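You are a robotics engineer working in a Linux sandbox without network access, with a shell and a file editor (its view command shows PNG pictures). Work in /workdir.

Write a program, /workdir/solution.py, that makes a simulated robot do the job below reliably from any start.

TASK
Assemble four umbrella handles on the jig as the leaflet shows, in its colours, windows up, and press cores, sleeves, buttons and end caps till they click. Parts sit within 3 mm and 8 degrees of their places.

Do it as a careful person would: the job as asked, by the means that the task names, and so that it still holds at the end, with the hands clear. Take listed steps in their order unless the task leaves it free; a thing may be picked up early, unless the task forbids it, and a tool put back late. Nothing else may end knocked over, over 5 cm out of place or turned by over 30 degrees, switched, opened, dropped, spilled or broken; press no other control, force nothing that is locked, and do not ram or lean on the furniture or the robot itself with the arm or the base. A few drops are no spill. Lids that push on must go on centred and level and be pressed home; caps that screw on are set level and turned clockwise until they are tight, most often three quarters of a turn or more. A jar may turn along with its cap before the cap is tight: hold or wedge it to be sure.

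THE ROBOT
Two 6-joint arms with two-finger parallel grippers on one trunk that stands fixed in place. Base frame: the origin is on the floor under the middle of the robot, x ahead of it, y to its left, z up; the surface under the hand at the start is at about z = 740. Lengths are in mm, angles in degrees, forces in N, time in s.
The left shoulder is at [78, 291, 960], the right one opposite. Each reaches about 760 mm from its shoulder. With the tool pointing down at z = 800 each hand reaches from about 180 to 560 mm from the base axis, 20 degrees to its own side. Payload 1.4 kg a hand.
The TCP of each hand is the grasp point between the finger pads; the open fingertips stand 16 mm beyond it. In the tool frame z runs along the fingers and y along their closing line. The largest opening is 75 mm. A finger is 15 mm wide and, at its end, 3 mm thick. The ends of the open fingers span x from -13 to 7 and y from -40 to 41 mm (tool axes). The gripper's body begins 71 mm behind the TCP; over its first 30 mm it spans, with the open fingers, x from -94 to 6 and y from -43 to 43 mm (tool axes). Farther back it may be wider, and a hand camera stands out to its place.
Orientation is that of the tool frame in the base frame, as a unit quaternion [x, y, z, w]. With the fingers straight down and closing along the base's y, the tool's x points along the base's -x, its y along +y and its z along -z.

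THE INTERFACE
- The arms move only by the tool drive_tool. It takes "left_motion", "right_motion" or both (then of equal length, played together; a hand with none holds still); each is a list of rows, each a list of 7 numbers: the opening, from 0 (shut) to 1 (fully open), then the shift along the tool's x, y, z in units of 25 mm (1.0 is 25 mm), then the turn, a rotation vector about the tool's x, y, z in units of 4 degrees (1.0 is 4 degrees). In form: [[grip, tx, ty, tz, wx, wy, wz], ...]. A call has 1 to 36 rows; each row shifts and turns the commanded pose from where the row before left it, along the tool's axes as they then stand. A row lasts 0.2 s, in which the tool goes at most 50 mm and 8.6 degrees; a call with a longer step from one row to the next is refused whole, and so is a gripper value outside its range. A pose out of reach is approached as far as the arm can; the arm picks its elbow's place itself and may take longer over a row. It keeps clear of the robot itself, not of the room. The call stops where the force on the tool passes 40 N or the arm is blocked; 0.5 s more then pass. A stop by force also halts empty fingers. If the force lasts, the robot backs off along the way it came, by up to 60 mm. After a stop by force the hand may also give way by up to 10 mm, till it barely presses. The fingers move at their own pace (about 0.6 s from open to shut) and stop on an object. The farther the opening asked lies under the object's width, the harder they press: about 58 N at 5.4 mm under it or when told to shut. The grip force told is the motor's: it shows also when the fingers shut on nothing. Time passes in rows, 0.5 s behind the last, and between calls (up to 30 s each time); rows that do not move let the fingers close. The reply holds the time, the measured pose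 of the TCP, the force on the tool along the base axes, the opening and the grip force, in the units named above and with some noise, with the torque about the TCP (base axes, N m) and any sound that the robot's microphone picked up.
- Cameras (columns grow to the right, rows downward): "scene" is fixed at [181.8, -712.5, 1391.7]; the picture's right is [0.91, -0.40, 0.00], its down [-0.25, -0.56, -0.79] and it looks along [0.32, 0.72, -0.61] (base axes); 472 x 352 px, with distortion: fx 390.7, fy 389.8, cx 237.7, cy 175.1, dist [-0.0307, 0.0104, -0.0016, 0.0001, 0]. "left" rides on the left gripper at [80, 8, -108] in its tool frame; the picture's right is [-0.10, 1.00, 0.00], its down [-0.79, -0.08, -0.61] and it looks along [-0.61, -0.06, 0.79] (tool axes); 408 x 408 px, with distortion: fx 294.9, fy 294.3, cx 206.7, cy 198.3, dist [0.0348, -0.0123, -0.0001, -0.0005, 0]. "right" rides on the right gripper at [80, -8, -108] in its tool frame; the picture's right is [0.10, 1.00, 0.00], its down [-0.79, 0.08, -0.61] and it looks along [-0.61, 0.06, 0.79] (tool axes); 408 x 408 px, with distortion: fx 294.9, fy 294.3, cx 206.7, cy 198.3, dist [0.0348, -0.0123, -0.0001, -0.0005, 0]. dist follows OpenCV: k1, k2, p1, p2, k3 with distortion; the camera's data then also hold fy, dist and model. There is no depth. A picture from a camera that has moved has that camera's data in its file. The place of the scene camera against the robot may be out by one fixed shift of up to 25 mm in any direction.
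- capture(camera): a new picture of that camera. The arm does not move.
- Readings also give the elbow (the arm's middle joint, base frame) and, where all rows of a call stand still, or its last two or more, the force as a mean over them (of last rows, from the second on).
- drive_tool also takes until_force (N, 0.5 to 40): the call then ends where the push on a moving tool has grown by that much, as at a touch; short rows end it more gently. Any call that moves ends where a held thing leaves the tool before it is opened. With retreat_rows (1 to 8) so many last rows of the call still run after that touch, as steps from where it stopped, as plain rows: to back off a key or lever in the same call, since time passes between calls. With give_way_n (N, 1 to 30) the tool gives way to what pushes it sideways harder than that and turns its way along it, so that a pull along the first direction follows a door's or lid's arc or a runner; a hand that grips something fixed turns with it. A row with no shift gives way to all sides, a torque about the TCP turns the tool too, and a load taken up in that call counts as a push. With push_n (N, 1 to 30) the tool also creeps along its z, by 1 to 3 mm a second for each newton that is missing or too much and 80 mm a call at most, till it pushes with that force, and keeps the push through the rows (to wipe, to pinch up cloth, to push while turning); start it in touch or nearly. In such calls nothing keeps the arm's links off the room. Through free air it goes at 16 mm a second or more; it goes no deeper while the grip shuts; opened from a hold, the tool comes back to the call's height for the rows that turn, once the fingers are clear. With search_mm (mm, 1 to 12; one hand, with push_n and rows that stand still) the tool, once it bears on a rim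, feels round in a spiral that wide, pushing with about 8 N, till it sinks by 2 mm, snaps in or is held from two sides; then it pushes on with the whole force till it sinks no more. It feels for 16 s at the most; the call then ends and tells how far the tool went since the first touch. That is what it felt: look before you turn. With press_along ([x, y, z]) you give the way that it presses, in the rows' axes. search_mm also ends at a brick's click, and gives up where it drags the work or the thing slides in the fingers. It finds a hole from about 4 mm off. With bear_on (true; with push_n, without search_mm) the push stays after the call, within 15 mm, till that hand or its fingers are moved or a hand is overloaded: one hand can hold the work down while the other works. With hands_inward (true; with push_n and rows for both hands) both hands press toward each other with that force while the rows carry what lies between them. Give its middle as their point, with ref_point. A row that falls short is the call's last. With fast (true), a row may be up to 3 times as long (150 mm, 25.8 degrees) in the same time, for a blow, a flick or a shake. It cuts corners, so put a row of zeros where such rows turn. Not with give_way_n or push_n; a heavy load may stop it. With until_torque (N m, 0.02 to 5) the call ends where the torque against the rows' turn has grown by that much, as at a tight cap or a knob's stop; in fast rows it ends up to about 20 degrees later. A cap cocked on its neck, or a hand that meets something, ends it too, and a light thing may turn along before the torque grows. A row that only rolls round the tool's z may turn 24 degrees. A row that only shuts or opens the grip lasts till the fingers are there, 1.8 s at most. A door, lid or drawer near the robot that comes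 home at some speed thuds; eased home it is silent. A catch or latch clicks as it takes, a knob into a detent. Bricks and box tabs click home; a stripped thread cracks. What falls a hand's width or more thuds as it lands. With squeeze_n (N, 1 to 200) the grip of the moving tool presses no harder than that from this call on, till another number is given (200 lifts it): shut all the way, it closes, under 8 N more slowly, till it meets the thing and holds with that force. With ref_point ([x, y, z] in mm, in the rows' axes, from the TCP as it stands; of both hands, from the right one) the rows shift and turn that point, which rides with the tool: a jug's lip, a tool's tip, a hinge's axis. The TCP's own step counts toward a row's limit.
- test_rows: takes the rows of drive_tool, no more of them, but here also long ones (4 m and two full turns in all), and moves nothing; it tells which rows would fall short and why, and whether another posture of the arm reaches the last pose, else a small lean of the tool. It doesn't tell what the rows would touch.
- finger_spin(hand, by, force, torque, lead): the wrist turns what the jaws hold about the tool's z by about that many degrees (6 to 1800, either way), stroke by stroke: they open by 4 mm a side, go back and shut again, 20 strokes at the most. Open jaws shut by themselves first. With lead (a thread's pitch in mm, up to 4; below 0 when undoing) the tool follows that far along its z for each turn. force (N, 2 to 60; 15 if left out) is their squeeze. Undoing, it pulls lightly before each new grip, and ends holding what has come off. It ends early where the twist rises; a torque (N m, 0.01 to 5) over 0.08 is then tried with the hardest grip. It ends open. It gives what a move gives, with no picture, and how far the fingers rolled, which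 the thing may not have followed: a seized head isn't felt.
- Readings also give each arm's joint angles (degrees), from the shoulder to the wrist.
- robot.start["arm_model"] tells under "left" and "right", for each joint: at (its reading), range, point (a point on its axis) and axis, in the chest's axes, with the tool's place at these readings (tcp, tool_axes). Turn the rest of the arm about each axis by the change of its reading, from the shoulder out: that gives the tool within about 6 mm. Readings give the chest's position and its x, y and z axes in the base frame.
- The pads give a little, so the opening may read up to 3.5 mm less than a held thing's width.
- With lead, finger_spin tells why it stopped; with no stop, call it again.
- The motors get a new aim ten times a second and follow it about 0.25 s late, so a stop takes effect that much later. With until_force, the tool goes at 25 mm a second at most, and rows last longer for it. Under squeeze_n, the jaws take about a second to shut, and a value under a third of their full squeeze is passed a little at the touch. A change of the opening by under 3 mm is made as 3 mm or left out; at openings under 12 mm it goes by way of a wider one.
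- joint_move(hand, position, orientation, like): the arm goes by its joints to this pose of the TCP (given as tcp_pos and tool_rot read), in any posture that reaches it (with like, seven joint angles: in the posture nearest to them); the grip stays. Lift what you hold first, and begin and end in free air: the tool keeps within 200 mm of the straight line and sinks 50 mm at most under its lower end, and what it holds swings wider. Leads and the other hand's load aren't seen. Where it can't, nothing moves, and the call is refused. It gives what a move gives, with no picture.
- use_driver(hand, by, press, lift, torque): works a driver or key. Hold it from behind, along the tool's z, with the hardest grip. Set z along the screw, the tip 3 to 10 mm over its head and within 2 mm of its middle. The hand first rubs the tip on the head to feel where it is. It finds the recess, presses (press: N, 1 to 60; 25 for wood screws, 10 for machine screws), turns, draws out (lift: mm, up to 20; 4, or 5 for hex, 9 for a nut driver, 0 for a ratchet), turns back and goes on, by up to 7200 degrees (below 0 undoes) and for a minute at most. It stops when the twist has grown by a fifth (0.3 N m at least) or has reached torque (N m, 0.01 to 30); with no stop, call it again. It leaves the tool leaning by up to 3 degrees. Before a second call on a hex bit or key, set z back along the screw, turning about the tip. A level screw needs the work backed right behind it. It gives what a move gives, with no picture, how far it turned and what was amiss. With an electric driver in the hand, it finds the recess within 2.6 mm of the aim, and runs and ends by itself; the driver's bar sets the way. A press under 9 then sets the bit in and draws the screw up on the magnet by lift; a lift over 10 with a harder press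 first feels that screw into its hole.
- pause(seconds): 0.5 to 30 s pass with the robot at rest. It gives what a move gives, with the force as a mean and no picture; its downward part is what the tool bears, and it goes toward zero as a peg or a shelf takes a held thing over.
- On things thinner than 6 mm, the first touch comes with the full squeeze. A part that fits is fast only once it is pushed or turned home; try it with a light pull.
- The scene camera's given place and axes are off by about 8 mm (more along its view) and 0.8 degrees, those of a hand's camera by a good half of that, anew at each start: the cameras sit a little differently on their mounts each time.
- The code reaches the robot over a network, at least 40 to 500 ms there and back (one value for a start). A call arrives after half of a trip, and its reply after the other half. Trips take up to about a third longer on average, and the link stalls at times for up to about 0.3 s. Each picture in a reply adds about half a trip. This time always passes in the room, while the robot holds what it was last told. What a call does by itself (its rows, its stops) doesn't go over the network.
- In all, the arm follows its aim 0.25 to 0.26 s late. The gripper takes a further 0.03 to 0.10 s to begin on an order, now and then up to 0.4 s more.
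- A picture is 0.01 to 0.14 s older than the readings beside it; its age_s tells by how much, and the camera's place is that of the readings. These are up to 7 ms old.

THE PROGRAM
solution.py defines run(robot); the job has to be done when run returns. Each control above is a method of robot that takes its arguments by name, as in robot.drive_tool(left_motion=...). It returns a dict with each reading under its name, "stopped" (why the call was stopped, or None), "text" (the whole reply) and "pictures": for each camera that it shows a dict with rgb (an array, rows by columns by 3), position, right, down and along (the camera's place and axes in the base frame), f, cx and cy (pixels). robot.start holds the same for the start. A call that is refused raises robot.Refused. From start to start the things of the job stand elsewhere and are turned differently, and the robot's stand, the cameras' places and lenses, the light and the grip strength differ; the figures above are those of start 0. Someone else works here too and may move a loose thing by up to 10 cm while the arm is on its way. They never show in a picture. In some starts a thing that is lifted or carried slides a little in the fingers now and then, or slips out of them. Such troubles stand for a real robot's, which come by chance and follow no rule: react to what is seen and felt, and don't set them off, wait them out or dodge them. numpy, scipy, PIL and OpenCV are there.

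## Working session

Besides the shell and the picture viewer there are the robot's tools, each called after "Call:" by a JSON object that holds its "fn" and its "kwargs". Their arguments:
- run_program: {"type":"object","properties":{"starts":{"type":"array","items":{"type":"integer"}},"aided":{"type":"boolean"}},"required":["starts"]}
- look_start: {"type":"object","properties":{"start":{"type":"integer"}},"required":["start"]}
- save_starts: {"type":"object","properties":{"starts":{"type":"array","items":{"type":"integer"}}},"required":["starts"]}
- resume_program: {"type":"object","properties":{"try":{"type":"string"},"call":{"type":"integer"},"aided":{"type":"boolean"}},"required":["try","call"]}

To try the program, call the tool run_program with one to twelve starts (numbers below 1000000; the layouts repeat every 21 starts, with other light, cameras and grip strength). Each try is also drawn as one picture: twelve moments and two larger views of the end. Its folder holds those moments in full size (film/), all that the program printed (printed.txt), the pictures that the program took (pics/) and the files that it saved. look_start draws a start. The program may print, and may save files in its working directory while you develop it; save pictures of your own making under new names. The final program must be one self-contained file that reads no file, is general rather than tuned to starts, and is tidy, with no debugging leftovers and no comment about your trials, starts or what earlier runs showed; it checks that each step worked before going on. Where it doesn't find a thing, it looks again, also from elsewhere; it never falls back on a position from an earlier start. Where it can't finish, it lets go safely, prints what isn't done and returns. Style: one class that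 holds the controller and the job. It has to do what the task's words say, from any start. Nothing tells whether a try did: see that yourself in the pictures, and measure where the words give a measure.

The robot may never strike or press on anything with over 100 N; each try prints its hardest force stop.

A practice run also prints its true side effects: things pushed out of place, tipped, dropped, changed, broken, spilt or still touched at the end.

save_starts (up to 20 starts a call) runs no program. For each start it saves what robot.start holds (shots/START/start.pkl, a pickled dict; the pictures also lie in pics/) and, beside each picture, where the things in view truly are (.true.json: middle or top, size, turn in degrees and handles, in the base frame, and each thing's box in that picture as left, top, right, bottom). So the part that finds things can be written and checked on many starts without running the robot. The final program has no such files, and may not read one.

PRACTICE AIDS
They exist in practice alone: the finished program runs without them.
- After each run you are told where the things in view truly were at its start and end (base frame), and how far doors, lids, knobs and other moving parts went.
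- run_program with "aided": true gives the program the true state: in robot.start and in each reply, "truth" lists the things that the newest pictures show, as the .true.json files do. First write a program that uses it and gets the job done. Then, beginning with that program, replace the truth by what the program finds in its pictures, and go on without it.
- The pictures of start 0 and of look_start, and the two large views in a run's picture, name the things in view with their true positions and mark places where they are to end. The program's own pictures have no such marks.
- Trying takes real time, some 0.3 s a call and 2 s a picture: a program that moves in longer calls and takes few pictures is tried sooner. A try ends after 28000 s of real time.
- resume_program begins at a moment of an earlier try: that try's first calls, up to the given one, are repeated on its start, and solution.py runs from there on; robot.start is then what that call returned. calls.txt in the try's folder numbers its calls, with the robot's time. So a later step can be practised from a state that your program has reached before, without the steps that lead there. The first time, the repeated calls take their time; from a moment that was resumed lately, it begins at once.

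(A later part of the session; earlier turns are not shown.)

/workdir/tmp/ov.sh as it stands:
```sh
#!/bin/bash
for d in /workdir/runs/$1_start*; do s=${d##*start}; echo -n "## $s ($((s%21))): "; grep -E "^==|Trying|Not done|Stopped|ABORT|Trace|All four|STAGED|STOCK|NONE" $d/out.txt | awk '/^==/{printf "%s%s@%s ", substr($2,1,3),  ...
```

Call:
{"fn": "run_program", "kwargs": {"starts": [49,52,57,59,60,61,50,46,48,51,56,45], "aided": true}}

```text
start 49: the program ran to its end; ended at 1562 s after 1044 calls; force stops 0; side effects: none; picture: runs/027_start49/film.png
truly, at the start (base frame, mm): beige catch middle [387.0, -348.0, 753.0], turned 155.0 degrees; beige catch middle [302.0, 120.0, 753.0], turned 41.0 degrees; beige catch middle [293.0, 19.0, 753.0], turned -105.0 degrees; beige catch middle [357.0, 32.0, 753.0], turned 63.0 degrees; sprung core middle [270.0, -94.0, 767.0], turned -173.0 degrees; sprung core middle [277.0, -155.0, 767.0], turned -173.0 degrees; sprung core middle [284.0, -217.0, 767.0], turned -173.0 degrees; sprung core middle [291.0, -278.0, 767.0], turned -173.0 degrees; black grip sleeve middle [302.0, 446.0, 770.0], turned -168.0 degrees; blue grip sleeve middle [275.0, 567.0, 770.0], turned -168.0 degrees; pink grip sleeve middle [288.0, 506.0, 770.0], turned -168.0 degrees; teal grip sleeve middle [315.0, 385.0, 770.0], turned -168.0 degrees; red button middle [488.0, -181.0, 762.0], turned 140.0 degrees; white button middle [321.0, -100.0, 744.0], turned -33.0 degrees; black button middle [313.0, 201.0, 744.0], turned 4.0 degrees; yellow button middle [406.0, -320.0, 744.0], turned 167.0 degrees
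truly, at the end (base frame, mm): black grip sleeve middle [418.0, 240.0, 782.0], turned 115.0 degrees; blue grip sleeve middle [418.0, 160.0, 782.0], turned 94.0 degrees; pink grip sleeve middle [418.0, 80.0, 782.0], turned -117.0 degrees; teal grip sleeve middle [418.0, 0.0, 782.0], turned 115.0 degrees; black button middle [443.0, 79.0, 803.0], turned 1.0 degrees; yellow button middle [445.0, 0.0, 803.0], turned 180.0 degrees; end cap middle [375.0, 240.0, 782.0], turned -90.0 degrees; end cap middle [375.0, 0.0, 782.0], turned 92.0 degrees; end cap middle [375.0, 160.0, 782.0], turned 105.0 degrees; end cap middle [375.0, 80.0, 782.0], turned 99.0 degrees; sleeve holder middle [297.0, 476.0, 747.0], turned -78.0 degrees; cap holder middle [490.0, 416.0, 749.0], turned -61.0 degrees; core holder middle [282.0, -189.0, 750.0], turned -84.0 degrees; ring holder middle [469.0, -168.0, 751.0], turned -120.0 degrees

start 52: the program ran to its end; ended at 1991 s after 1190 calls; force stops 0; side effects: none; picture: runs/027_start52/film.png
truly, at the start (base frame, mm): beige catch middle [274.0, -112.0, 753.0], turned -23.0 degrees; beige catch middle [359.0, 10.0, 753.0], turned -170.0 degrees; beige catch middle [269.0, -12.0, 753.0], turned -131.0 degrees; sprung core middle [359.0, -147.0, 767.0], turned -180.0 degrees; sprung core middle [359.0, -209.0, 767.0], turned 180.0 degrees; sprung core middle [359.0, -271.0, 767.0], turned -180.0 degrees; sprung core middle [359.0, -333.0, 767.0], turned -180.0 degrees; black grip sleeve middle [307.0, 282.0, 770.0], turned 179.0 degrees; blue grip sleeve middle [309.0, 406.0, 770.0], turned 179.0 degrees; pink grip sleeve middle [308.0, 344.0, 770.0], turned 179.0 degrees; teal grip sleeve middle [307.0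, 220.0, 770.0], turned 179.0 degrees; red button middle [450.0, -393.0, 744.0], turned 118.0 degrees; white button middle [409.0, -175.0, 744.0], turned 31.0 degrees; black button middle [556.0, -207.0, 744.0], turned 166.0 degrees; yellow button middle [306.0, -226.0, 744.0], turned -19.0 degrees; end cap middle [492.0, 382.0, 770.0], turned -176.0 degrees
truly, at the end (base frame, mm): black grip sleeve middle [468.0, 190.0, 782.0], turned -136.0 degrees; blue grip sleeve middle [468.0, 110.0, 782.0], turned -173.0 degrees; pink grip sleeve middle [468.0, 30.0, 782.0], turned 128.0 degrees; teal grip sleeve middle [468.0, -50.0, 782.0], turned 96.0 degrees; red button middle [495.0, 190.0, 803.0], turned 0.0 degrees; white button middle [495.0, 109.0, 803.0], turned 0.0 degrees; black button middle [493.0, 30.0, 803.0], turned 179.0 degrees; yellow button middle [493.0, -49.0, 803.0], turned -1.0 degrees; end cap middle [425.0, -50.0, 782.0], turned -94.0 degrees; end cap middle [425.0, 30.0, 782.0], turned -102.0 degrees; end cap middle [425.0, 190.0, 782.0], turned 95.0 degrees; end cap middle [425.0, 110.0, 782.0], turned 102.0 degrees; sleeve holder middle [310.0, 313.0, 747.0], turned -91.0 degrees; core holder middle [360.0, -240.0, 750.0], turned -90.0 degrees; cap holder middle [511.0, 409.0, 749.0], turned -119.0 degrees; ring holder middle [470.0, -240.0, 751.0], turned -90.0 degrees

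start 57: the program ran to its end; ended at 2646 s after 1650 calls; force stops 1, the hardest at 40 N; side effects: hj catch2 on the floor; picture: runs/027_start57/film.png
truly, at the start (base frame, mm): beige catch middle [567.0, -405.0, 753.0], turned -138.0 degrees; beige catch middle [598.0, -330.0, 753.0], turned 87.0 degrees; beige catch middle [347.0, -22.0, 753.0], turned 2.0 degrees; beige catch middle [275.0, -276.0, 753.0], turned -132.0 degrees; sprung core middle [354.0, -113.0, 767.0], turned -178.0 degrees; sprung core middle [357.0, -175.0, 767.0], turned -178.0 degrees; sprung core middle [359.0, -237.0, 767.0], turned -178.0 degrees; sprung core middle [361.0, -299.0, 767.0], turned -178.0 degrees; black grip sleeve middle [332.0, 379.0, 770.0], turned 166.0 degrees; blue grip sleeve middle [362.0, 500.0, 770.0], turned 166.0 degrees; pink grip sleeve middle [347.0, 440.0, 770.0], turned 166.0 degrees; teal grip sleeve middle [317.0, 319.0, 770.0], turned 166.0 degrees; red button middle [537.0, -242.0, 744.0], turned 178.0 degrees; white button middle [511.0, 114.0, 752.0], turned 4.0 degrees; black button middle [511.0, 216.0, 752.0], turned 90.0 degrees; yellow button middle [577.0, -121.0, 744.0], turned 34.0 degrees
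truly, at the end (base frame, mm): beige catch middle [494.0, 159.0, 786.0], turned 180.0 degrees; beige catch middle [494.0, 79.0, 786.0], turned 179.0 degrees; beige catch middle [494.0, 240.0, 786.0], turned -179.0 degrees; sprung core middle [483.0, 240.0, 782.0], turned 90.0 degrees; sprung core middle [483.0, 160.0, 782.0], turned -90.0 degrees; sprung core middle [483.0, 0.0, 782.0], turned -90.0 degrees; sprung core middle [483.0, 80.0, 782.0], turned -90.0 degrees; black grip sleeve middle [332.0, 379.0, 770.0], turned 166.0 degrees; blue grip sleeve middle [362.0, 500.0, 770.0], turned 166.0 degrees; pink grip sleeve middle [347.0, 440.0, 770.0], turned 166.0 degrees; teal grip sleeve middle [317.0, 319.0, 770.0], turned 166.0 degrees; red button middle [537.0, -242.0, 744.0], turned 178.0 degrees; white button middle [334.0, 30.0, 744.0], turned -63.0 degrees; black button middle [416.0, 365.0, 744.0], turned 158.0 degrees; yellow button middle [577.0, -121.0, 744.0], turned 34.0 degrees; end cap middle [517.0, 448.0, 770.0], turned -161.0 degrees

start 59: the program ran to its end; ended at 1806 s after 1166 calls; force stops 0; side effects: none; picture: runs/027_start59/film.png
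truly, at the start (base frame, mm): beige catch middle [348.0, -53.0, 753.0], turned 62.0 degrees; beige catch middle [360.0, 141.0, 753.0], turned -50.0 degrees; beige catch middle [273.0, -9.0, 753.0], turned 102.0 degrees; beige catch middle [693.0, -387.0, 753.0], turned 79.0 degrees; sprung core middle [339.0, -206.0, 767.0], turned -179.0 degrees; sprung core middle [339.0, -268.0, 767.0], turned -179.0 degrees; sprung core middle [340.0, -330.0, 767.0], turned -179.0 degrees; sprung core middle [341.0, -392.0, 767.0], turned -179.0 degrees; black grip sleeve middle [336.0, 322.0, 770.0], turned 164.0 degrees; blue grip sleeve middle [369.0, 441.0, 770.0], turned 164.0 degrees; pink grip sleeve middle [352.0, 381.0, 770.0], turned 164.0 degrees; teal grip sleeve middle [319.0, 262.0, 770.0], turned 164.0 degrees; red button middle [484.0, -346.0, 758.0], turned 1.0 degrees; white button middle [461.0, -464.0, 744.0], turned -15.0 degrees; black button middle [421.0, 112.0, 744.0], turned 55.0 degrees; yellow button middle [572.0, -104.0, 744.0], turned -96.0 degrees
truly, at the end (base frame, mm): black grip sleeve middle [468.0, 140.0, 782.0], turned 125.0 degrees; blue grip sleeve middle [468.0, 60.0, 782.0], turned 103.0 degrees; pink grip sleeve middle [468.0, -20.0, 782.0], turned -127.0 degrees; teal grip sleeve middle [468.0, -100.0, 782.0], turned -102.0 degrees; red button middle [494.0, 141.0, 803.0], turned -179.0 degrees; white button middle [493.0, 59.0, 803.0], turned 0.0 degrees; black button middle [494.0, -20.0, 803.0], turned -180.0 degrees; yellow button middle [494.0, -100.0, 803.0], turned 0.0 degrees; end cap middle [425.0, 60.0, 782.0], turned 159.0 degrees; end cap middle [425.0, -100.0, 782.0], turned -93.0 degrees; end cap middle [425.0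, 140.0, 782.0], turned -129.0 degrees; end cap middle [425.0, -20.0, 782.0], turned 112.0 degrees; sleeve holder middle [346.0, 351.0, 747.0], turned -106.0 degrees; core holder middle [341.0, -299.0, 750.0], turned -89.0 degrees; ring holder middle [469.0, -289.0, 751.0], turned -82.0 degrees; cap holder middle [506.0, 365.0, 749.0], turned -83.0 degrees

start 60: the program ran to its end; ended at 2565 s after 1650 calls; force stops 1, the hardest at 40 N; side effects: hj button3 is still touched; picture: runs/027_start60/film.png
truly, at the start (base frame, mm): beige catch middle [374.0, -1.0, 753.0], turned -146.0 degrees; beige catch middle [504.0, 10.0, 761.0], turned 133.0 degrees; beige catch middle [345.0, 62.0, 753.0], turned 130.0 degrees; beige catch middle [368.0, -427.0, 753.0], turned 106.0 degrees; sprung core middle [359.0, -147.0, 767.0], turned 180.0 degrees; sprung core middle [359.0, -209.0, 767.0], turned -180.0 degrees; sprung core middle [359.0, -271.0, 767.0], turned 180.0 degrees; sprung core middle [359.0, -333.0, 767.0], turned 180.0 degrees; black grip sleeve middle [316.0, 285.0, 770.0], turned 179.0 degrees; blue grip sleeve middle [318.0, 409.0, 770.0], turned 179.0 degrees; pink grip sleeve middle [317.0, 347.0, 770.0], turned 179.0 degrees; teal grip sleeve middle [315.0, 223.0, 770.0], turned 179.0 degrees; red button middle [292.0, -285.0, 744.0], turned 146.0 degrees; white button middle [572.0, -374.0, 744.0], turned -33.0 degrees; black button middle [459.0, -317.0, 754.0], turned -12.0 degrees; yellow button middle [560.0, -65.0, 744.0], turned -11.0 degrees
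truly, at the end (base frame, mm): beige catch middle [494.0, -51.0, 786.0], turned -180.0 degrees; black grip sleeve middle [468.0, 190.0, 782.0], turned 94.0 degrees; blue grip sleeve middle [468.0, 110.0, 782.0], turned 177.0 degrees; pink grip sleeve middle [468.0, 30.0, 782.0], turned -101.0 degrees; teal grip sleeve middle [468.0, -50.0, 782.0], turned 151.0 degrees; black button middle [493.0, 28.0, 803.0], turned 0.0 degrees; yellow button middle [493.0, -51.0, 803.0], turned 180.0 degrees; end cap middle [517.0, 370.0, 770.0], turned 179.0 degrees; end cap middle [585.0, 473.0, 770.0], turned 179.0 degrees; end cap middle [551.0, 422.0, 770.0], turned 179.0 degrees; end cap middle [483.0, 319.0, 770.0], turned 179.0 degrees; ring holder middle [470.0, -248.0, 751.0], turned -96.0 degrees; sleeve holder middle [319.0, 315.0, 747.0], turned -91.0 degrees; leaflet middle [732.0, -5.0, 873.0], turned -87.0 degrees; core holder middle [360.0, -240.0, 750.0], turned -90.0 degrees; cap holder middle [534.0, 396.0, 749.0], turned -124.0 degrees

start 61: the program ran to its end; ended at 1762 s after 1178 calls; force stops 0; side effects: none; picture: runs/027_start61/film.png
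truly, at the start (base frame, mm): beige catch middle [443.0, -175.0, 751.0], turned 82.0 degrees; beige catch middle [487.0, 118.0, 761.0], turned 116.0 degrees; beige catch middle [629.0, -374.0, 753.0], turned 14.0 degrees; beige catch middle [397.0, 122.0, 753.0], turned 5.0 degrees; sprung core middle [346.0, -110.0, 767.0], turned -180.0 degrees; sprung core middle [346.0, -172.0, 767.0], turned -180.0 degrees; sprung core middle [347.0, -234.0, 767.0], turned -180.0 degrees; sprung core middle [347.0, -296.0, 767.0], turned -180.0 degrees; black grip sleeve middle [349.0, 391.0, 770.0], turned 172.0 degrees; blue grip sleeve middle [365.0, 514.0, 770.0], turned 172.0 degrees; pink grip sleeve middle [357.0, 452.0, 770.0], turned 172.0 degrees; teal grip sleeve middle [340.0, 329.0, 770.0], turned 172.0 degrees; red button middle [316.0, 18.0, 744.0], turned -128.0 degrees; white button middle [378.0, -378.0, 744.0], turned 36.0 degrees; black button middle [459.0, 29.0, 752.0], turned 143.0 degrees; yellow button middle [259.0, -56.0, 744.0], turned -48.0 degrees
truly, at the end (base frame, mm): black grip sleeve middle [468.0, 240.0, 782.0], turned 156.0 degrees; blue grip sleeve middle [468.0, 160.0, 782.0], turned 123.0 degrees; pink grip sleeve middle [468.0, 80.0, 782.0], turned 118.0 degrees; teal grip sleeve middle [468.0, 0.0, 782.0], turned 108.0 degrees; red button middle [494.0, 240.0, 803.0], turned -180.0 degrees; white button middle [494.0, 159.0, 803.0], turned -180.0 degrees; black button middle [494.0, 80.0, 803.0], turned 179.0 degrees; yellow button middle [494.0, 0.0, 803.0], turned 180.0 degrees; end cap middle [425.0, 0.0, 782.0], turned 93.0 degrees; end cap middle [425.0, 160.0, 782.0], turned 97.0 degrees; end cap middle [425.0, 240.0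, 782.0], turned 179.0 degrees; end cap middle [425.0, 80.0, 782.0], turned -96.0 degrees; sleeve holder middle [355.0, 421.0, 747.0], turned -98.0 degrees; core holder middle [348.0, -201.0, 750.0], turned -90.0 degrees; cap holder middle [565.0, 357.0, 749.0], turned -70.0 degrees; ring holder middle [558.0, -166.0, 751.0], turned -88.0 degrees

start 50: the program ran to its end; ended at 2656 s after 1578 calls; force stops 1, the hardest at 40 N; side effects: none; picture: runs/027_start50/film.png
truly, at the start (base frame, mm): beige catch middle [479.0, -80.0, 761.0], turned -69.0 degrees; beige catch middle [528.0, -258.0, 746.0], turned 30.0 degrees; beige catch middle [583.0, -8.0, 753.0], turned -94.0 degrees; beige catch middle [563.0, -411.0, 753.0], turned 110.0 degrees; sprung core middle [366.0, -205.0, 767.0], turned 162.0 degrees; sprung core middle [347.0, -264.0, 767.0], turned 162.0 degrees; sprung core middle [327.0, -323.0, 767.0], turned 162.0 degrees; sprung core middle [307.0, -381.0, 767.0], turned 162.0 degrees; black grip sleeve middle [347.0, 264.0, 770.0], turned 176.0 degrees; blue grip sleeve middle [355.0, 388.0, 770.0], turned 176.0 degrees; pink grip sleeve middle [351.0, 326.0, 770.0], turned 176.0 degrees; teal grip sleeve middle [343.0, 202.0, 770.0], turned 176.0 degrees; red button middle [528.0, -183.0, 744.0], turned 174.0 degrees; white button middle [428.0, -149.0, 744.0], turned 84.0 degrees; black button middle [577.0, -270.0, 744.0], turned 131.0 degrees; yellow button middle [421.0, -452.0, 744.0], turned -40.0 degrees
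truly, at the end (base frame, mm): black grip sleeve middle [468.0, 140.0, 782.0], turned -92.0 degrees; blue grip sleeve middle [468.0, 60.0, 782.0], turned -101.0 degrees; pink grip sleeve middle [468.0, -20.0, 782.0], turned -113.0 degrees; teal grip sleeve middle [468.0, -100.0, 782.0], turned 97.0 degrees; red button middle [493.0, 140.0, 803.0], turned -1.0 degrees; white button middle [493.0, 60.0, 803.0], turned 179.0 degrees; black button middle [494.0, -20.0, 803.0], turned 179.0 degrees; yellow button middle [495.0, -100.0, 803.0], turned 0.0 degrees; end cap middle [425.0, -20.0, 782.0], turned 97.0 degrees; end cap middle [425.0, 60.0, 782.0], turned 95.0 degrees; end cap middle [425.0, 140.0, 782.0], turned -96.0 degrees; end cap middle [425.0, -100.0, 782.0], turned 94.0 degrees; sleeve holder middle [351.0, 295.0, 747.0], turned -94.0 degrees; core holder middle [338.0, -293.0, 750.0], turned -108.0 degrees; ring holder middle [469.0, -290.0, 751.0], turned -90.0 degrees; cap holder middle [566.0, 275.0, 749.0], turned -87.0 degrees

start 46: the program ran to its end; ended at 1989 s after 1318 calls; force stops 0; side effects: none; picture: runs/027_start46/film.png
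truly, at the start (base frame, mm): beige catch middle [548.0, -164.0, 753.0], turned 136.0 degrees; beige catch middle [387.0, 60.0, 753.0], turned 89.0 degrees; beige catch middle [381.0, 100.0, 753.0], turned -85.0 degrees; beige catch middle [417.0, -142.0, 753.0], turned -119.0 degrees; sprung core middle [319.0, -155.0, 767.0], turned 175.0 degrees; sprung core middle [314.0, -217.0, 767.0], turned 175.0 degrees; sprung core middle [309.0, -278.0, 767.0], turned 175.0 degrees; sprung core middle [304.0, -340.0, 767.0], turned 175.0 degrees; black grip sleeve middle [344.0, 269.0, 770.0], turned -165.0 degrees; blue grip sleeve middle [312.0, 389.0, 770.0], turned -165.0 degrees; pink grip sleeve middle [328.0, 329.0, 770.0], turned -165.0 degrees; teal grip sleeve middle [360.0, 209.0, 770.0], turned -165.0 degrees; red button middle [525.0, -363.0, 746.0], turned -176.0 degrees; white button middle [288.0, -401.0, 744.0], turned 178.0 degrees; black button middle [512.0, -63.0, 752.0], turned -27.0 degrees; end cap middle [509.0, 287.0, 770.0], turned -150.0 degrees
truly, at the end (base frame, mm): black grip sleeve middle [468.0, 140.0, 782.0], turned 105.0 degrees; blue grip sleeve middle [468.0, 60.0, 782.0], turned -106.0 degrees; pink grip sleeve middle [468.0, -20.0, 782.0], turned -113.0 degrees; teal grip sleeve middle [468.0, -100.0, 782.0], turned 104.0 degrees; red button middle [494.0, 141.0, 804.0], turned 0.0 degrees; white button middle [494.0, 60.0, 803.0], turned -180.0 degrees; black button middle [494.0, -21.0, 803.0], turned -179.0 degrees; yellow button middle [493.0, -100.0, 803.0], turned -1.0 degrees; end cap middle [425.0, 60.0, 782.0], turned 102.0 degrees; end cap middle [425.0, -100.0, 782.0], turned -102.0 degrees; end cap middle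 [425.0, -20.0, 782.0], turned 95.0 degrees; end cap middle [506.0, 225.0, 770.0], turned -137.0 degrees; sleeve holder middle [338.0, 300.0, 747.0], turned -75.0 degrees; core holder middle [313.0, -246.0, 750.0], turned -95.0 degrees; ring holder middle [463.0, -325.0, 751.0], turned -89.0 degrees; cap holder middle [510.0, 318.0, 749.0], turned -93.0 degrees

start 48: the program ran to its end; ended at 2035 s after 1113 calls; force stops 0; side effects: none; picture: runs/027_start48/film.png
truly, at the start (base frame, mm): beige catch middle [285.0, -432.0, 753.0], turned 160.0 degrees; beige catch middle [614.0, -215.0, 753.0], turned 101.0 degrees; beige catch middle [350.0, 148.0, 753.0], turned 65.0 degrees; beige catch middle [242.0, -58.0, 753.0], turned 148.0 degrees; sprung core middle [320.0, -139.0, 767.0], turned -180.0 degrees; sprung core middle [320.0, -201.0, 767.0], turned -180.0 degrees; sprung core middle [320.0, -263.0, 767.0], turned -180.0 degrees; sprung core middle [320.0, -325.0, 767.0], turned -180.0 degrees; black grip sleeve middle [266.0, 342.0, 770.0], turned 174.0 degrees; blue grip sleeve middle [278.0, 465.0, 770.0], turned 174.0 degrees; pink grip sleeve middle [272.0, 404.0, 770.0], turned 174.0 degrees; teal grip sleeve middle [260.0, 280.0, 770.0], turned 174.0 degrees; black button middle [260.0, -10.0, 744.0], turned 13.0 degrees; end cap middle [429.0, 372.0, 770.0], turned -159.0 degrees; end cap middle [454.0, 493.0, 770.0], turned -159.0 degrees; end cap middle [442.0, 432.0, 770.0], turned -159.0 degrees
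truly, at the end (base frame, mm): black grip sleeve middle [418.0, 190.0, 782.0], turned 97.0 degrees; blue grip sleeve middle [418.0, 110.0, 782.0], turned 140.0 degrees; pink grip sleeve middle [418.0, 30.0, 782.0], turned 121.0 degrees; teal grip sleeve middle [418.0, -50.0, 782.0], turned 96.0 degrees; black button middle [444.0, 30.0, 803.0], turned -1.0 degrees; yellow button middle [444.0, -50.0, 803.0], turned 179.0 degrees; end cap middle [375.0, 110.0, 782.0], turned -124.0 degrees; end cap middle [375.0, -50.0, 782.0], turned 106.0 degrees; end cap middle [375.0, 190.0, 782.0], turned 109.0 degrees; end cap middle [375.0, 30.0, 782.0], turned 97.0 degrees; sleeve holder middle [271.0, 373.0, 747.0], turned -96.0 degrees; cap holder middle [434.0, 402.0, 749.0], turned -102.0 degrees; core holder middle [321.0, -231.0, 750.0], turned -90.0 degrees; ring holder middle [420.0, -240.0, 751.0], turned -90.0 degrees

start 51: the program ran to its end; ended at 2536 s after 1416 calls; force stops 0; side effects: none; picture: runs/027_start51/film.png
truly, at the start (base frame, mm): beige catch middle [601.0, -188.0, 753.0], turned -85.0 degrees; beige catch middle [339.0, 101.0, 753.0], turned -40.0 degrees; beige catch middle [271.0, 140.0, 753.0], turned -96.0 degrees; beige catch middle [480.0, -258.0, 751.0], turned 93.0 degrees; sprung core middle [260.0, -118.0, 767.0], turned -176.0 degrees; sprung core middle [264.0, -180.0, 767.0], turned -176.0 degrees; sprung core middle [269.0, -242.0, 767.0], turned -176.0 degrees; sprung core middle [273.0, -304.0, 767.0], turned -176.0 degrees; black grip sleeve middle [309.0, 277.0, 770.0], turned -176.0 degrees; blue grip sleeve middle [301.0, 401.0, 770.0], turned -176.0 degrees; pink grip sleeve middle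 [305.0, 339.0, 770.0], turned -176.0 degrees; teal grip sleeve middle [313.0, 215.0, 770.0], turned -176.0 degrees; red button middle [468.0, -412.0, 744.0], turned -46.0 degrees; white button middle [354.0, -323.0, 748.0], turned 31.0 degrees; black button middle [278.0, -412.0, 744.0], turned 3.0 degrees; yellow button middle [401.0, -402.0, 744.0], turned 170.0 degrees
truly, at the end (base frame, mm): black grip sleeve middle [418.0, 190.0, 782.0], turned -110.0 degrees; blue grip sleeve middle [418.0, 110.0, 782.0], turned -96.0 degrees; pink grip sleeve middle [418.0, 30.0, 782.0], turned 97.0 degrees; teal grip sleeve middle [418.0, -50.0, 782.0], turned -110.0 degrees; white button middle [550.0, 360.0, 746.0], turned -159.0 degrees; black button middle [443.0, 32.0, 803.0], turned 0.0 degrees; yellow button middle [444.0, -50.0, 803.0], turned -180.0 degrees; end cap middle [375.0, 30.0, 782.0], turned 94.0 degrees; end cap middle [375.0, -50.0, 782.0], turned -103.0 degrees; sleeve holder middle [309.0, 308.0, 747.0], turned -86.0 degrees; core holder middle [268.0, -212.0, 750.0], turned -86.0 degrees; ring holder middle [411.0, -229.0, 751.0], turned -88.0 degrees

start 56: the program ran to its end; ended at 1802 s after 970 calls; force stops 0; side effects: hj button2 is still touched; picture: runs/027_start56/film.png
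truly, at the start (base frame, mm): beige catch middle [501.0, -457.0, 753.0], turned -132.0 degrees; beige catch middle [274.0, -188.0, 753.0], turned 144.0 degrees; beige catch middle [587.0, -23.0, 753.0], turned 151.0 degrees; beige catch middle [395.0, -16.0, 753.0], turned 77.0 degrees; sprung core middle [367.0, -150.0, 767.0], turned 176.0 degrees; sprung core middle [362.0, -212.0, 767.0], turned 176.0 degrees; sprung core middle [357.0, -274.0, 767.0], turned 176.0 degrees; sprung core middle [352.0, -336.0, 767.0], turned 176.0 degrees; black grip sleeve middle [362.0, 336.0, 770.0], turned 176.0 degrees; blue grip sleeve middle [371.0, 459.0, 770.0], turned 176.0 degrees; pink grip sleeve middle [367.0, 397.0, 770.0], turned 176.0 degrees; teal grip sleeve middle [358.0, 274.0, 770.0], turned 176.0 degrees; red button middle [526.0, -234.0, 746.0], turned 94.0 degrees; white button middle [279.0, -372.0, 744.0], turned -108.0 degrees; black button middle [559.0, -261.0, 744.0], turned -175.0 degrees; yellow button middle [380.0, -94.0, 744.0], turned 138.0 degrees
truly, at the end (base frame, mm): beige catch middle [494.0, 30.0, 786.0], turned -180.0 degrees; beige catch middle [495.0, -50.0, 786.0], turned -180.0 degrees; beige catch middle [494.0, 109.0, 786.0], turned 0.0 degrees; sprung core middle [483.0, -50.0, 782.0], turned -91.0 degrees; sprung core middle [483.0, 110.0, 782.0], turned -90.0 degrees; sprung core middle [483.0, 30.0, 782.0], turned 93.0 degrees; black grip sleeve middle [468.0, 190.0, 782.0], turned 175.0 degrees; blue grip sleeve middle [468.0, 110.0, 782.0], turned 100.0 degrees; pink grip sleeve middle [468.0, 30.0, 782.0], turned -130.0 degrees; teal grip sleeve middle [468.0, -50.0, 782.0], turned 116.0 degrees; red button middle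 [494.0, 189.0, 803.0], turned -179.0 degrees; white button middle [493.0, 110.0, 803.0], turned -1.0 degrees; black button middle [495.0, 27.0, 805.0], turned 179.0 degrees; yellow button middle [380.0, -94.0, 744.0], turned 138.0 degrees; end cap middle [498.0, 502.0, 770.0], turned -134.0 degrees; end cap middle [540.0, 320.0, 770.0], turned -134.0 degrees

start 45: the program ran to its end; ended at 1649 s after 1098 calls; force stops 0; side effects: none; picture: runs/027_start45/film.png
truly, at the start (base frame, mm): beige catch middle [382.0, -437.0, 753.0], turned -85.0 degrees; beige catch middle [486.0, -165.0, 753.0], turned 92.0 degrees; beige catch middle [287.0, -27.0, 753.0], turned 81.0 degrees; beige catch middle [378.0, -124.0, 753.0], turned 81.0 degrees; sprung core middle [309.0, -106.0, 767.0], turned 175.0 degrees; sprung core middle [303.0, -168.0, 767.0], turned 175.0 degrees; sprung core middle [297.0, -230.0, 767.0], turned 175.0 degrees; sprung core middle [291.0, -291.0, 767.0], turned 175.0 degrees; black grip sleeve middle [277.0, 247.0, 770.0], turned -178.0 degrees; pink grip sleeve middle [275.0, 309.0, 770.0], turned -178.0 degrees; teal grip sleeve middle [279.0, 185.0, 770.0], turned -178.0 degrees; red button middle [440.0, -94.0, 752.0], turned -6.0 degrees; white button middle [525.0, -135.0, 744.0], turned 97.0 degrees; black button middle [211.0, -330.0, 744.0], turned 62.0 degrees; yellow button middle [511.0, -423.0, 744.0], turned 164.0 degrees; end cap middle [539.0, 231.0, 770.0], turned -142.0 degrees
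truly, at the end (base frame, mm): black grip sleeve middle [418.0, 140.0, 782.0], turned 91.0 degrees; blue grip sleeve middle [418.0, 60.0, 782.0], turned -100.0 degrees; pink grip sleeve middle [418.0, -20.0, 782.0], turned 95.0 degrees; teal grip sleeve middle [418.0, -100.0, 782.0], turned -91.0 degrees; red button middle [443.0, 140.0, 803.0], turned 179.0 degrees; white button middle [443.0, 60.0, 803.0], turned 180.0 degrees; black button middle [443.0, -20.0, 803.0], turned 179.0 degrees; yellow button middle [445.0, -100.0, 803.0], turned 180.0 degrees; end cap middle [375.0, 60.0, 782.0], turned 92.0 degrees; end cap middle [375.0, 140.0, 782.0], turned 132.0 degrees; end cap middle [375.0, -20.0, 782.0], turned 92.0 degrees; end cap middle [375.0, -100.0, 782.0], turned -95.0 degrees; sleeve holder middle [278.0, 279.0, 747.0], turned -88.0 degrees; ring holder middle [420.0, -290.0, 751.0], turned -90.0 degrees; core holder middle [301.0, -199.0, 750.0], turned -95.0 degrees; cap holder middle [536.0, 262.0, 749.0], turned -85.0 degrees
```

```bash
cd /workdir && tmp/ov.sh 027
```

```text
## 45 (3): SURVEY cle@77 S S S cor0@146 cor1@187 cor2@231 cor3@273 cat0@316 cat1@347 cat2@385 cat3@441 sle0@484 sle1@549 sle2@593 sle3@643 but0@711 but1@766 but2@825 S but2@846 but3@894 cap0@946 cap1@984 cap2@1020 cap3@1059 [All four handles are assem] end@1098 
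## 46 (4): SURVEY cle@77 S cor0@103 cor1@150 cor2@189 cor3@232 cat0@274 cat1@312 cat2@363 cat3@395 sle0@427 sle1@472 sle2@518 sle3@561 but0@617 S but0@641 S but0@753 S but0@777 S but0@798 S but0@822 S but0@844 [arm met something on its w] but0@888 NONE but1@902 S but1@926 but2@1044 but3@1098 [fingers missed the button] but3@1119 S but3@1141 cap1@1199 cap2@1236 cap3@1273 [Not done: button of handle] end@1318 
## 48 (6): SURVEY cor0@82 cor1@122 cor2@163 cor3@209 cat0@252 cat1@288 cat2@335 S cat2@360 cat3@419 sle0@461 sle1@528 sle2@574 sle3@618 but0@659 S but0@684 but1@747 [button sits askew in the f] but1@774 but2@825 S but2@847 but3@893 cap0@957 cap1@1000 cap2@1032 cap3@1073 [All four handles are assem] end@1113 
## 49 (7): SURVEY cle@79 S cor0@102 cor1@147 cor2@188 cor3@230 cat0@269 cat1@302 cat2@332 cat3@377 sle0@413 sle1@475 sle2@536 sle3@578 but0@635 but1@694 S but1@721 but2@773 but3@821 cap0@876 cap1@922 cap2@970 cap3@1006 [All four handles are assem] end@1044 
## 50 (8): SURVEY cle@82 [catch is not where it was ] cle@94 S NONE SURVEY cle@182 S cor0@208 cor1@258 cor2@302 cor3@349 cat0@387 cat1@474 cat2@517 S cat2@544 cat3@595 sle0@639 sle1@708 sle2@756 sle3@799 but0@846 [fingers do not get round t] but0@862 S but0@884 but1@930 [Trying again: a pose is ou] S but1@1019 S but1@1041 S but1@1064 S but1@1086 S but1@1195 S but1@1218 S but1@1241 but2@1300 but3@1353 cap0@1409 cap1@1453 cap2@1492 cap3@1533 [All four handles are assem] end@1578 
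## 51 (9): SURVEY cor0@77 cor1@119 cor2@163 cor3@203 cat0@245 cat1@294 cat2@329 S cat2@352 cat3@385 [catch is not where it was ] cat3@394 S cat3@419 sle0@455 sle1@496 sle2@541 sle3@584 S sle3@605 but0@648 S but0@670 but1@738 S but1@759 [button does not go in] but1@881 S but1@993 S but1@1015 S but1@1042 S but1@1065 S but1@1093 S but2@1114 S but2@1138 but3@1206 cap0@1272 cap2@1322 cap3@1367 [Not done: button of handle] end@1416 
## 52 (10): SURVEY cle@80 S cor0@109 cor1@154 cor2@205 cor3@273 cat0@314 S cat0@337 cat1@387 cat2@436 S cat2@460 cat3@497 S cat3@519 sle0@584 sle1@625 sle2@672 sle3@725 but0@780 S but0@805 but1@858 but2@915 but3@968 cap0@1025 cap1@1070 cap2@1112 cap3@1150 [All four handles are assem] end@1190 
## 56 (14): SURVEY cle@80 S cor0@104 cor1@147 cor2@186 cor3@228 cat0@268 cat1@312 cat2@347 cat3@394 sle0@444 sle1@493 sle2@541 sle3@586 but0@637 [fingers do not get round t] but0@656 S but0@676 S but0@774 S but0@797 but1@849 S but1@872 but2@923 [Trying again: a pose is ou] [Stopped: a pose is out of ] [Not done: button of handle] end@970 
## 57 (15): SURVEY cle@80 [fingers missed the button] cle@97 [arm met something on its w] cle@119 NONE SURVEY cle@199 S NONE SURVEY cle@291 S cor0@312 cor1@355 cor2@404 cor3@449 cat0@490 S cat0@519 [Trying again: a pose is ou] cat0@563 NONE cat0@576 S cat0@598 cat1@647 [catch is not in its slot] cat1@695 NONE cat1@708 S cat1@732 [catch does not go in] cat1@853 [catch does not go in] cat1@971 [catch does not go in] cat1@1092 [catch does not go in] cat1@1221 [catch does not go in] cat2@1342 cat3@1381 SURVEY NONE cat3@1447 NONE cat3@1460 SURVEY NONE cat3@1524 NONE cat3@1537 SURVEY NONE cat3@1601 NONE cat3@1613 [ABORT] 
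## 59 (17): SURVEY cle@82 S S cor0@130 S cor0@151 cor1@197 cor2@239 cor3@282 cat0@324 cat1@378 cat2@417 cat3@458 S cat3@485 sle0@553 sle1@594 sle2@635 sle3@678 but0@725 S but0@750 but1@822 but2@876 but3@944 cap0@994 cap1@1042 cap2@1086 cap3@1125 [All four handles are assem] end@1166 
## 60 (18): SURVEY cle@81 S [fingers do not get round t] cle@118 [Trying again: a pose is ou] cle@124 [fingers do not get round t] cle@136 [fingers do not get round t] cle@154 [fingers do not get round t] cle@172 [fingers do not get round t] cle@184 [fingers do not get round t] cle@200 S cor0@226 cor1@269 cor2@315 cor3@364 cat0@413 cat1@457 cat2@533 cat3@575 sle0@622 sle1@676 sle2@717 sle3@760 but0@807 [fingers missed the button] but0@828 S but0@852 but1@907 [Trying again: a pose is ou] S but1@1008 S but1@1031 [fingers missed the button] S but1@1162 S but1@1184 S but1@1206 S but1@1229 [fingers do not get round t] but1@1241 S but2@1269 [fingers do not get round t] but2@1288 but3@1352 [arm met something on its w] but3@1365 S but3@1391 S but3@1503 S but3@1526 [fingers missed the button] but3@1548 S but3@1570 [ABORT] 
## 61 (19): SURVEY cle@78 S S cor0@129 cor1@188 cor2@234 cor3@277 cat0@318 cat1@358 cat2@410 cat3@446 S cat3@466 S cat3@492 sle0@541 sle1@584 sle2@631 sle3@674 but0@713 but1@769 S but1@793 [button is not where it was] but1@804 S but1@829 but2@884 but3@938 cap0@989 cap1@1044 cap2@1099 cap3@1139 [All four handles are assem] end@1178 
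```

```bash
cd /workdir && cat > tmp/lg.sh <<'E'
#!/bin/bash
# run start from to [exclude regex]
awk -v a=$3 -v b=$4 '/^==/{n=($3=="call"?$4:$5)} n>=a&&n<b' /workdir/runs/$1_start$2/out.txt | grep -v -E "${5:-jig\[|^      }" | sed -E 's/ +/ /g; s/ t [0-9]+ cpu.*//; s/\| true [a-z ]*/T/' | cut -c1-170
E
chmod +x tmp/lg.sh; tmp/lg.sh 027 46 617 1044 "jig\[|^      |grip\[|locate|settle [01]\."
```

```text
== button 0 call 617
 inspect[617+5] red button (522 -365 745) yaw 7 tilt 89 s0.96 -> (526 -362 745) yaw 2 tilt 91 s0.88 T(525 -363 746) yaw -176.0 tilt 90
 stage? red button (526 -362 745) yaw 2 tilt 91 s0.88 direct None
 pick[622] right cost 4.8 w 16.3 open 30.3 [ 0. 14.1 5.1 -55.8 -55.8 -76.9] tool [ 15. 14. -87.]
 STAGED red button (333 144 746) yaw -165 tilt 22 s0.88 call 641
== button 0 call 641
 inspect[641+5] red button (333 144 746) yaw -165 tilt 22 s0.88 -> (335 144 744) yaw -167 tilt 4 s0.95 T(335 144 744) yaw 16.0 tilt 180
 pick[646] left cost 0.0 w 11.2 open 25.2 [ -0.8 0. 17.1 0. -10. 0. ] tool [ 4. -12. 13.]
 floor 1.53
 mount[660]
 slide 4.6 (-14.4 -0.2) r[ 0.3 0.8 -0.3] -> 4.4 (-13.4 -0.5) r[ 0.3 0.5 -0.4]
 touch 0.44
 slide 4.0 (-13.0 -0.5) r[ 0.3 0.5 -0.4] -> 6.7 (-13.6 -0.1) r[ 0.3 0.7 -0.4]
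 settle 3.30 in 4 [-1.16 0.35 -2.67 0.14 0.15 0.26]
 slide 8.7 (1.2 -0.4) r[-0.1 -0.2 -0.3] -> 3.7 (3.2 -1.7) r[-0.3 -0.6 -0.3]
 nudge (2.2, 1.3) 3.6 (5.9 -3.8) r[-0.5 -1.2 -0.5]
 settle 3.78 in 4 [-1.14 1.05 -2.59 0.21 0.19 -0. ]
 slide 8.6 (-0.0 -0.4) r[-0.2 -0.2 0. ] -> 0.7 (1.0 -0.5) r[-0.2 -0.1 0. ]
 nudge (2.2, 1.3) 0.6 (0.9 -1.0) r[-0.2 -0.1 -0.1]
 entered[685] [0. 0.]
 poke [ 1.18 -0.48 0.27]
 nudge (4, 2) 
 press[710] False at [ 38.3 -14.93 -8.62] of 42.0 [-0.4 -3.35 -0.93]
 BUTTON[688] False T(495 140 803) yaw 0.0 tilt 180 seat [494.32 140.12 802.86]
 poke [ 2.32 -1.36 0.29]
 nudge (4, 2) 
 press[733] False at [ 38.3 -14.93 -8.62] of 42.0 [-0.65 -1.98 -0.74]
 BUTTON[712] False T(494 139 803) yaw 0.0 tilt 180 seat [494.34 140.1 802.86]
 stage? red button (494 140 804) yaw -0 tilt 180 s0.95 direct None
 pick[735] left cost 4.8 w 16.3 open 30.3 [ 0. 5.1 -14.1 -117.6 -117.6 -18.6] tool [-14. 14. 89.]
 STAGED red button (330 32 749) yaw 150 tilt 179 s0.95 call 753
 MOUNTED button 0 clicks 8
== button 0 call 753
 inspect[753+5] red button (330 32 749) yaw 150 tilt 179 s0.95 -> (331 34 744) yaw 147 tilt 177 s0.96 T(332 34 744) yaw -30.0 tilt 180
 stage? red button (331 34 744) yaw 147 tilt 177 s0.96 direct None
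 pick[758] left cost 4.7 w 16.3 open 30.3 [ 0. 5.1 -14.1 -117.6 -117.6 -18.6] tool [-8. 13. 57.]
 STAGED red button (413 385 746) yaw 42 tilt 177 s0.96 call 777
== button 0 call 777
 inspect[777+4] red button (413 385 746) yaw 42 tilt 177 s0.96 -> (413 384 744) yaw 41 tilt 178 s0.98 T(412 384 744) yaw -138.0 tilt 180
 stage? red button (413 384 744) yaw 41 tilt 178 s0.98 direct None
 pick[781] left cost 5.5 w 16.3 open 30.3 [ 0. 5.1 -14.1 -117.6 -117.6 -18.6] tool [-18. 10. 130.]
 STAGED red button (303 -51 748) yaw 146 tilt 177 s0.98 call 798
== button 0 call 798
 inspect[798+4] red button (303 -51 748) yaw 146 tilt 177 s0.98 -> (300 -55 744) yaw 146 tilt 177 s0.95 | no truth near
 stage? red button (300 -55 744) yaw 146 tilt 177 s0.95 direct None
 pick[802] left cost 4.4 w 16.3 open 30.3 [ 0. 5.1 -14.1 -117.6 -117.6 -18.6] tool [-8. 14. 56.]
 STAGED red button (278 5 748) yaw -30 tilt 109 s0.95 call 822
== button 0 call 822
 inspect[822+4] red button (278 5 748) yaw -30 tilt 109 s0.95 -> (280 6 745) yaw -30 tilt 91 s0.95 T(281 6 746) yaw -28.0 tilt 90
 stage? red button (280 6 745) yaw -30 tilt 91 s0.95 direct None
 pick[826] right cost 6.0 w 16.3 open 30.3 [ 0. 13.2 7.1 -46.7 46.7 80.9] tool [ 17. -28. 58.]
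 STAGED red button (306 -47 750) yaw 31 tilt 21 s0.95 call 844
== button 0 call 844
 inspect[844+5] red button (306 -47 750) yaw 31 tilt 21 s0.95 -> (305 -44 744) yaw 46 tilt 4 s0.97 T(305 -44 744) yaw 44.0 tilt 0
 pick[849] left cost 0.0 w 11.2 open 25.2 [ -0.8 0. 17.1 0. -10. 0. ] tool [ 0. -9. 47.]
 floor 1.49
 mount[864]
 slide 4.9 (-14.5 0.3) r[-0.1 0.5 -0.2] -> 4.5 (-14.0 -0.5) r[-0.2 0.4 0.1]
 touch 0.47
 slide 4.0 (-13.6 -0.6) r[-0.2 0.4 0.1] -> 4.7 (-15.2 0.3) r[0. 0.9 0.1]
 slide 5.9 (-0.1 -0.1) r[ 0.4 0.4 -0.6] -> 4.2 (0.1 -0.4) r[ 0.4 0.3 -0.7]
 nudge (2.2, 1.3) 3.4 (-2.4 -1.5) r[ 0.4 0.8 -0.9]
 [885] REPLY stopped in row 1 (left hand): the held thing left the tool; the commanded pose is now the measured one
Trying again: the arm met something on its way
 in step < settle < enter < mount < fit_part < persist call 885
== button 0 call 888
 inspect[888+14] red button (497 142 750) yaw 0 tilt 0 s0.97 -> NONE T(494 141 804) yaw 0.0 tilt 0
== button 1 call 902
 inspect[902+7] white button (285 -402 743) yaw 177 tilt 2 s0.98 -> (288 -401 744) yaw 177 tilt 1 s0.85 T(288 -401 744) yaw 178.0 tilt 0
 stage? white button (288 -401 744) yaw 177 tilt 1 s0.85 direct None
 pick[909] right cost 0.2 w 11.2 open 25.2 [ 0.5 0. 16.3 0. -0. 0. ] tool [ 0. -0. -3.]
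 STAGED white button (332 35 746) yaw 45 tilt 0 s0.85 call 926
== button 1 call 926
 inspect[926+5] white button (332 35 746) yaw 45 tilt 0 s0.85 -> (332 34 744) yaw 46 tilt 3 s0.87 T(332 34 744) yaw -135.0 tilt 0
 pick[931] left cost 0.1 w 11.2 open 25.2 [ -1.3 0. 17.3 0. -15. 0. ] tool [ 8. -12. 46.]
 floor 0.12
 mount[943]
 slide 7.8 (-11.5 -0.2) r[-0. -0.1 0.1] -> 7.3 (-11.4 -0.4) r[-0. -0.1 0.2]
 touch 3.29
 slide 4.3 (-8.4 -0.7) r[-0. -0.1 0.2] -> 8.2 (-9.1 0.2) r[-0.1 -0. 0.3]
 settle 2.51 in 4 [ 1.03 -0.59 0.83 0.12 0.31 0.56]
 slide 5.2 (-1.0 0.6) r[-0.1 -0.3 -0.6] -> 3.2 (-1.6 0.4) r[ 0.1 -0.2 -0.6]
 nudge (2.2, 1.3) 3.6 (-1.4 0.1) r[-0. -0.2 -0.7]
 slide 5.8 (0.6 0.2) r[-0.5 0.2 -0. ] -> 3.2 (-0.2 0.5) r[-0.5 0.3 0. ]
 nudge (2.2, 1.3) 3.2 (0.0 0.3) r[-0.6 0.2 -0. ]
 settle 2.25 in 4 [ 0.9 -0.6 -0.53 0.15 0.09 0.62]
 slide 6.5 (0.1 -0.2) r[-0.2 -0.1 -0.6] -> 3.0 (-2.6 0.7) r[ 0. 0.3 -0.7]
 nudge (2.2, 1.3) 3.2 (-2.3 1.1) r[ 0.1 0.2 -0.7]
 slide 6.0 (1.7 -1.3) r[-0.6 0. -0.3] -> 3.2 (-0.1 -1.6) r[-0.7 0.1 -0.6]
 nudge (2.2, 1.3) 3.1 (0.2 -1.9) r[-0.6 0. -0.6]
 slide 6.0 (2.4 -0.2) r[-0.3 -0.1 0.8] -> 3.3 (0.0 0.1) r[-0.2 0.1 1. ]
 nudge (2.2, 1.3) 3.4 (0.8 0.4) r[-0.1 -0. 1. ]
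 slide 5.5 (2.3 -1.1) r[ 0.2 -0. -0.5] -> 2.9 (0.4 -0.4) r[ 0.3 0.2 -0.5]
 nudge (2.2, 1.3) 3.0 (1.0 0.1) r[ 0.3 0.1 -0.5]
 slide 5.3 (0.7 -0.7) r[0.2 0.5 0.4] -> 3.2 (-1.3 -0.7) r[0.4 0.6 0.4]
 nudge (2.2, 1.3) 3.2 (-0.9 -0.6) r[0.3 0.6 0.3]
 settle 2.17 in 4 [-0.41 0.44 -2.11 -0.15 0.69 -0.53]
 slide 8.1 (2.5 0.3) r[ 0.2 -0.7 0.5] -> 3.9 (-0.0 0.9) r[ 0.4 -0.3 0.4]
 nudge (2.2, 1.3) 3.9 (0.4 0.9) r[ 0.5 -0.3 0.3]
 slide 6.1 (3.7 -1.2) r[-0.4 0.3 -0.7] -> 0.6 (2.8 -1.2) r[-0.3 0.3 -0.8]
 nudge (2.2, 1.3) 0.2 (3.2 0.0) r[-0. 0.2 -0.7]
 entered[1023] [ 1.25 -0.75]
 poke [-1.27 0.18 1.48]
 nudge (4, 2) 
 [1041] REPLY heard: snap
 press[1042] True at [30. 0. 0.] of 42.0 [ 0.54 -0.6 -1.74]
 BUTTON[1026] True T(495 60 804) yaw 180.0 tilt 2 seat [494.47 59.93 802.92]
 MOUNTED button 1 clicks 9
```

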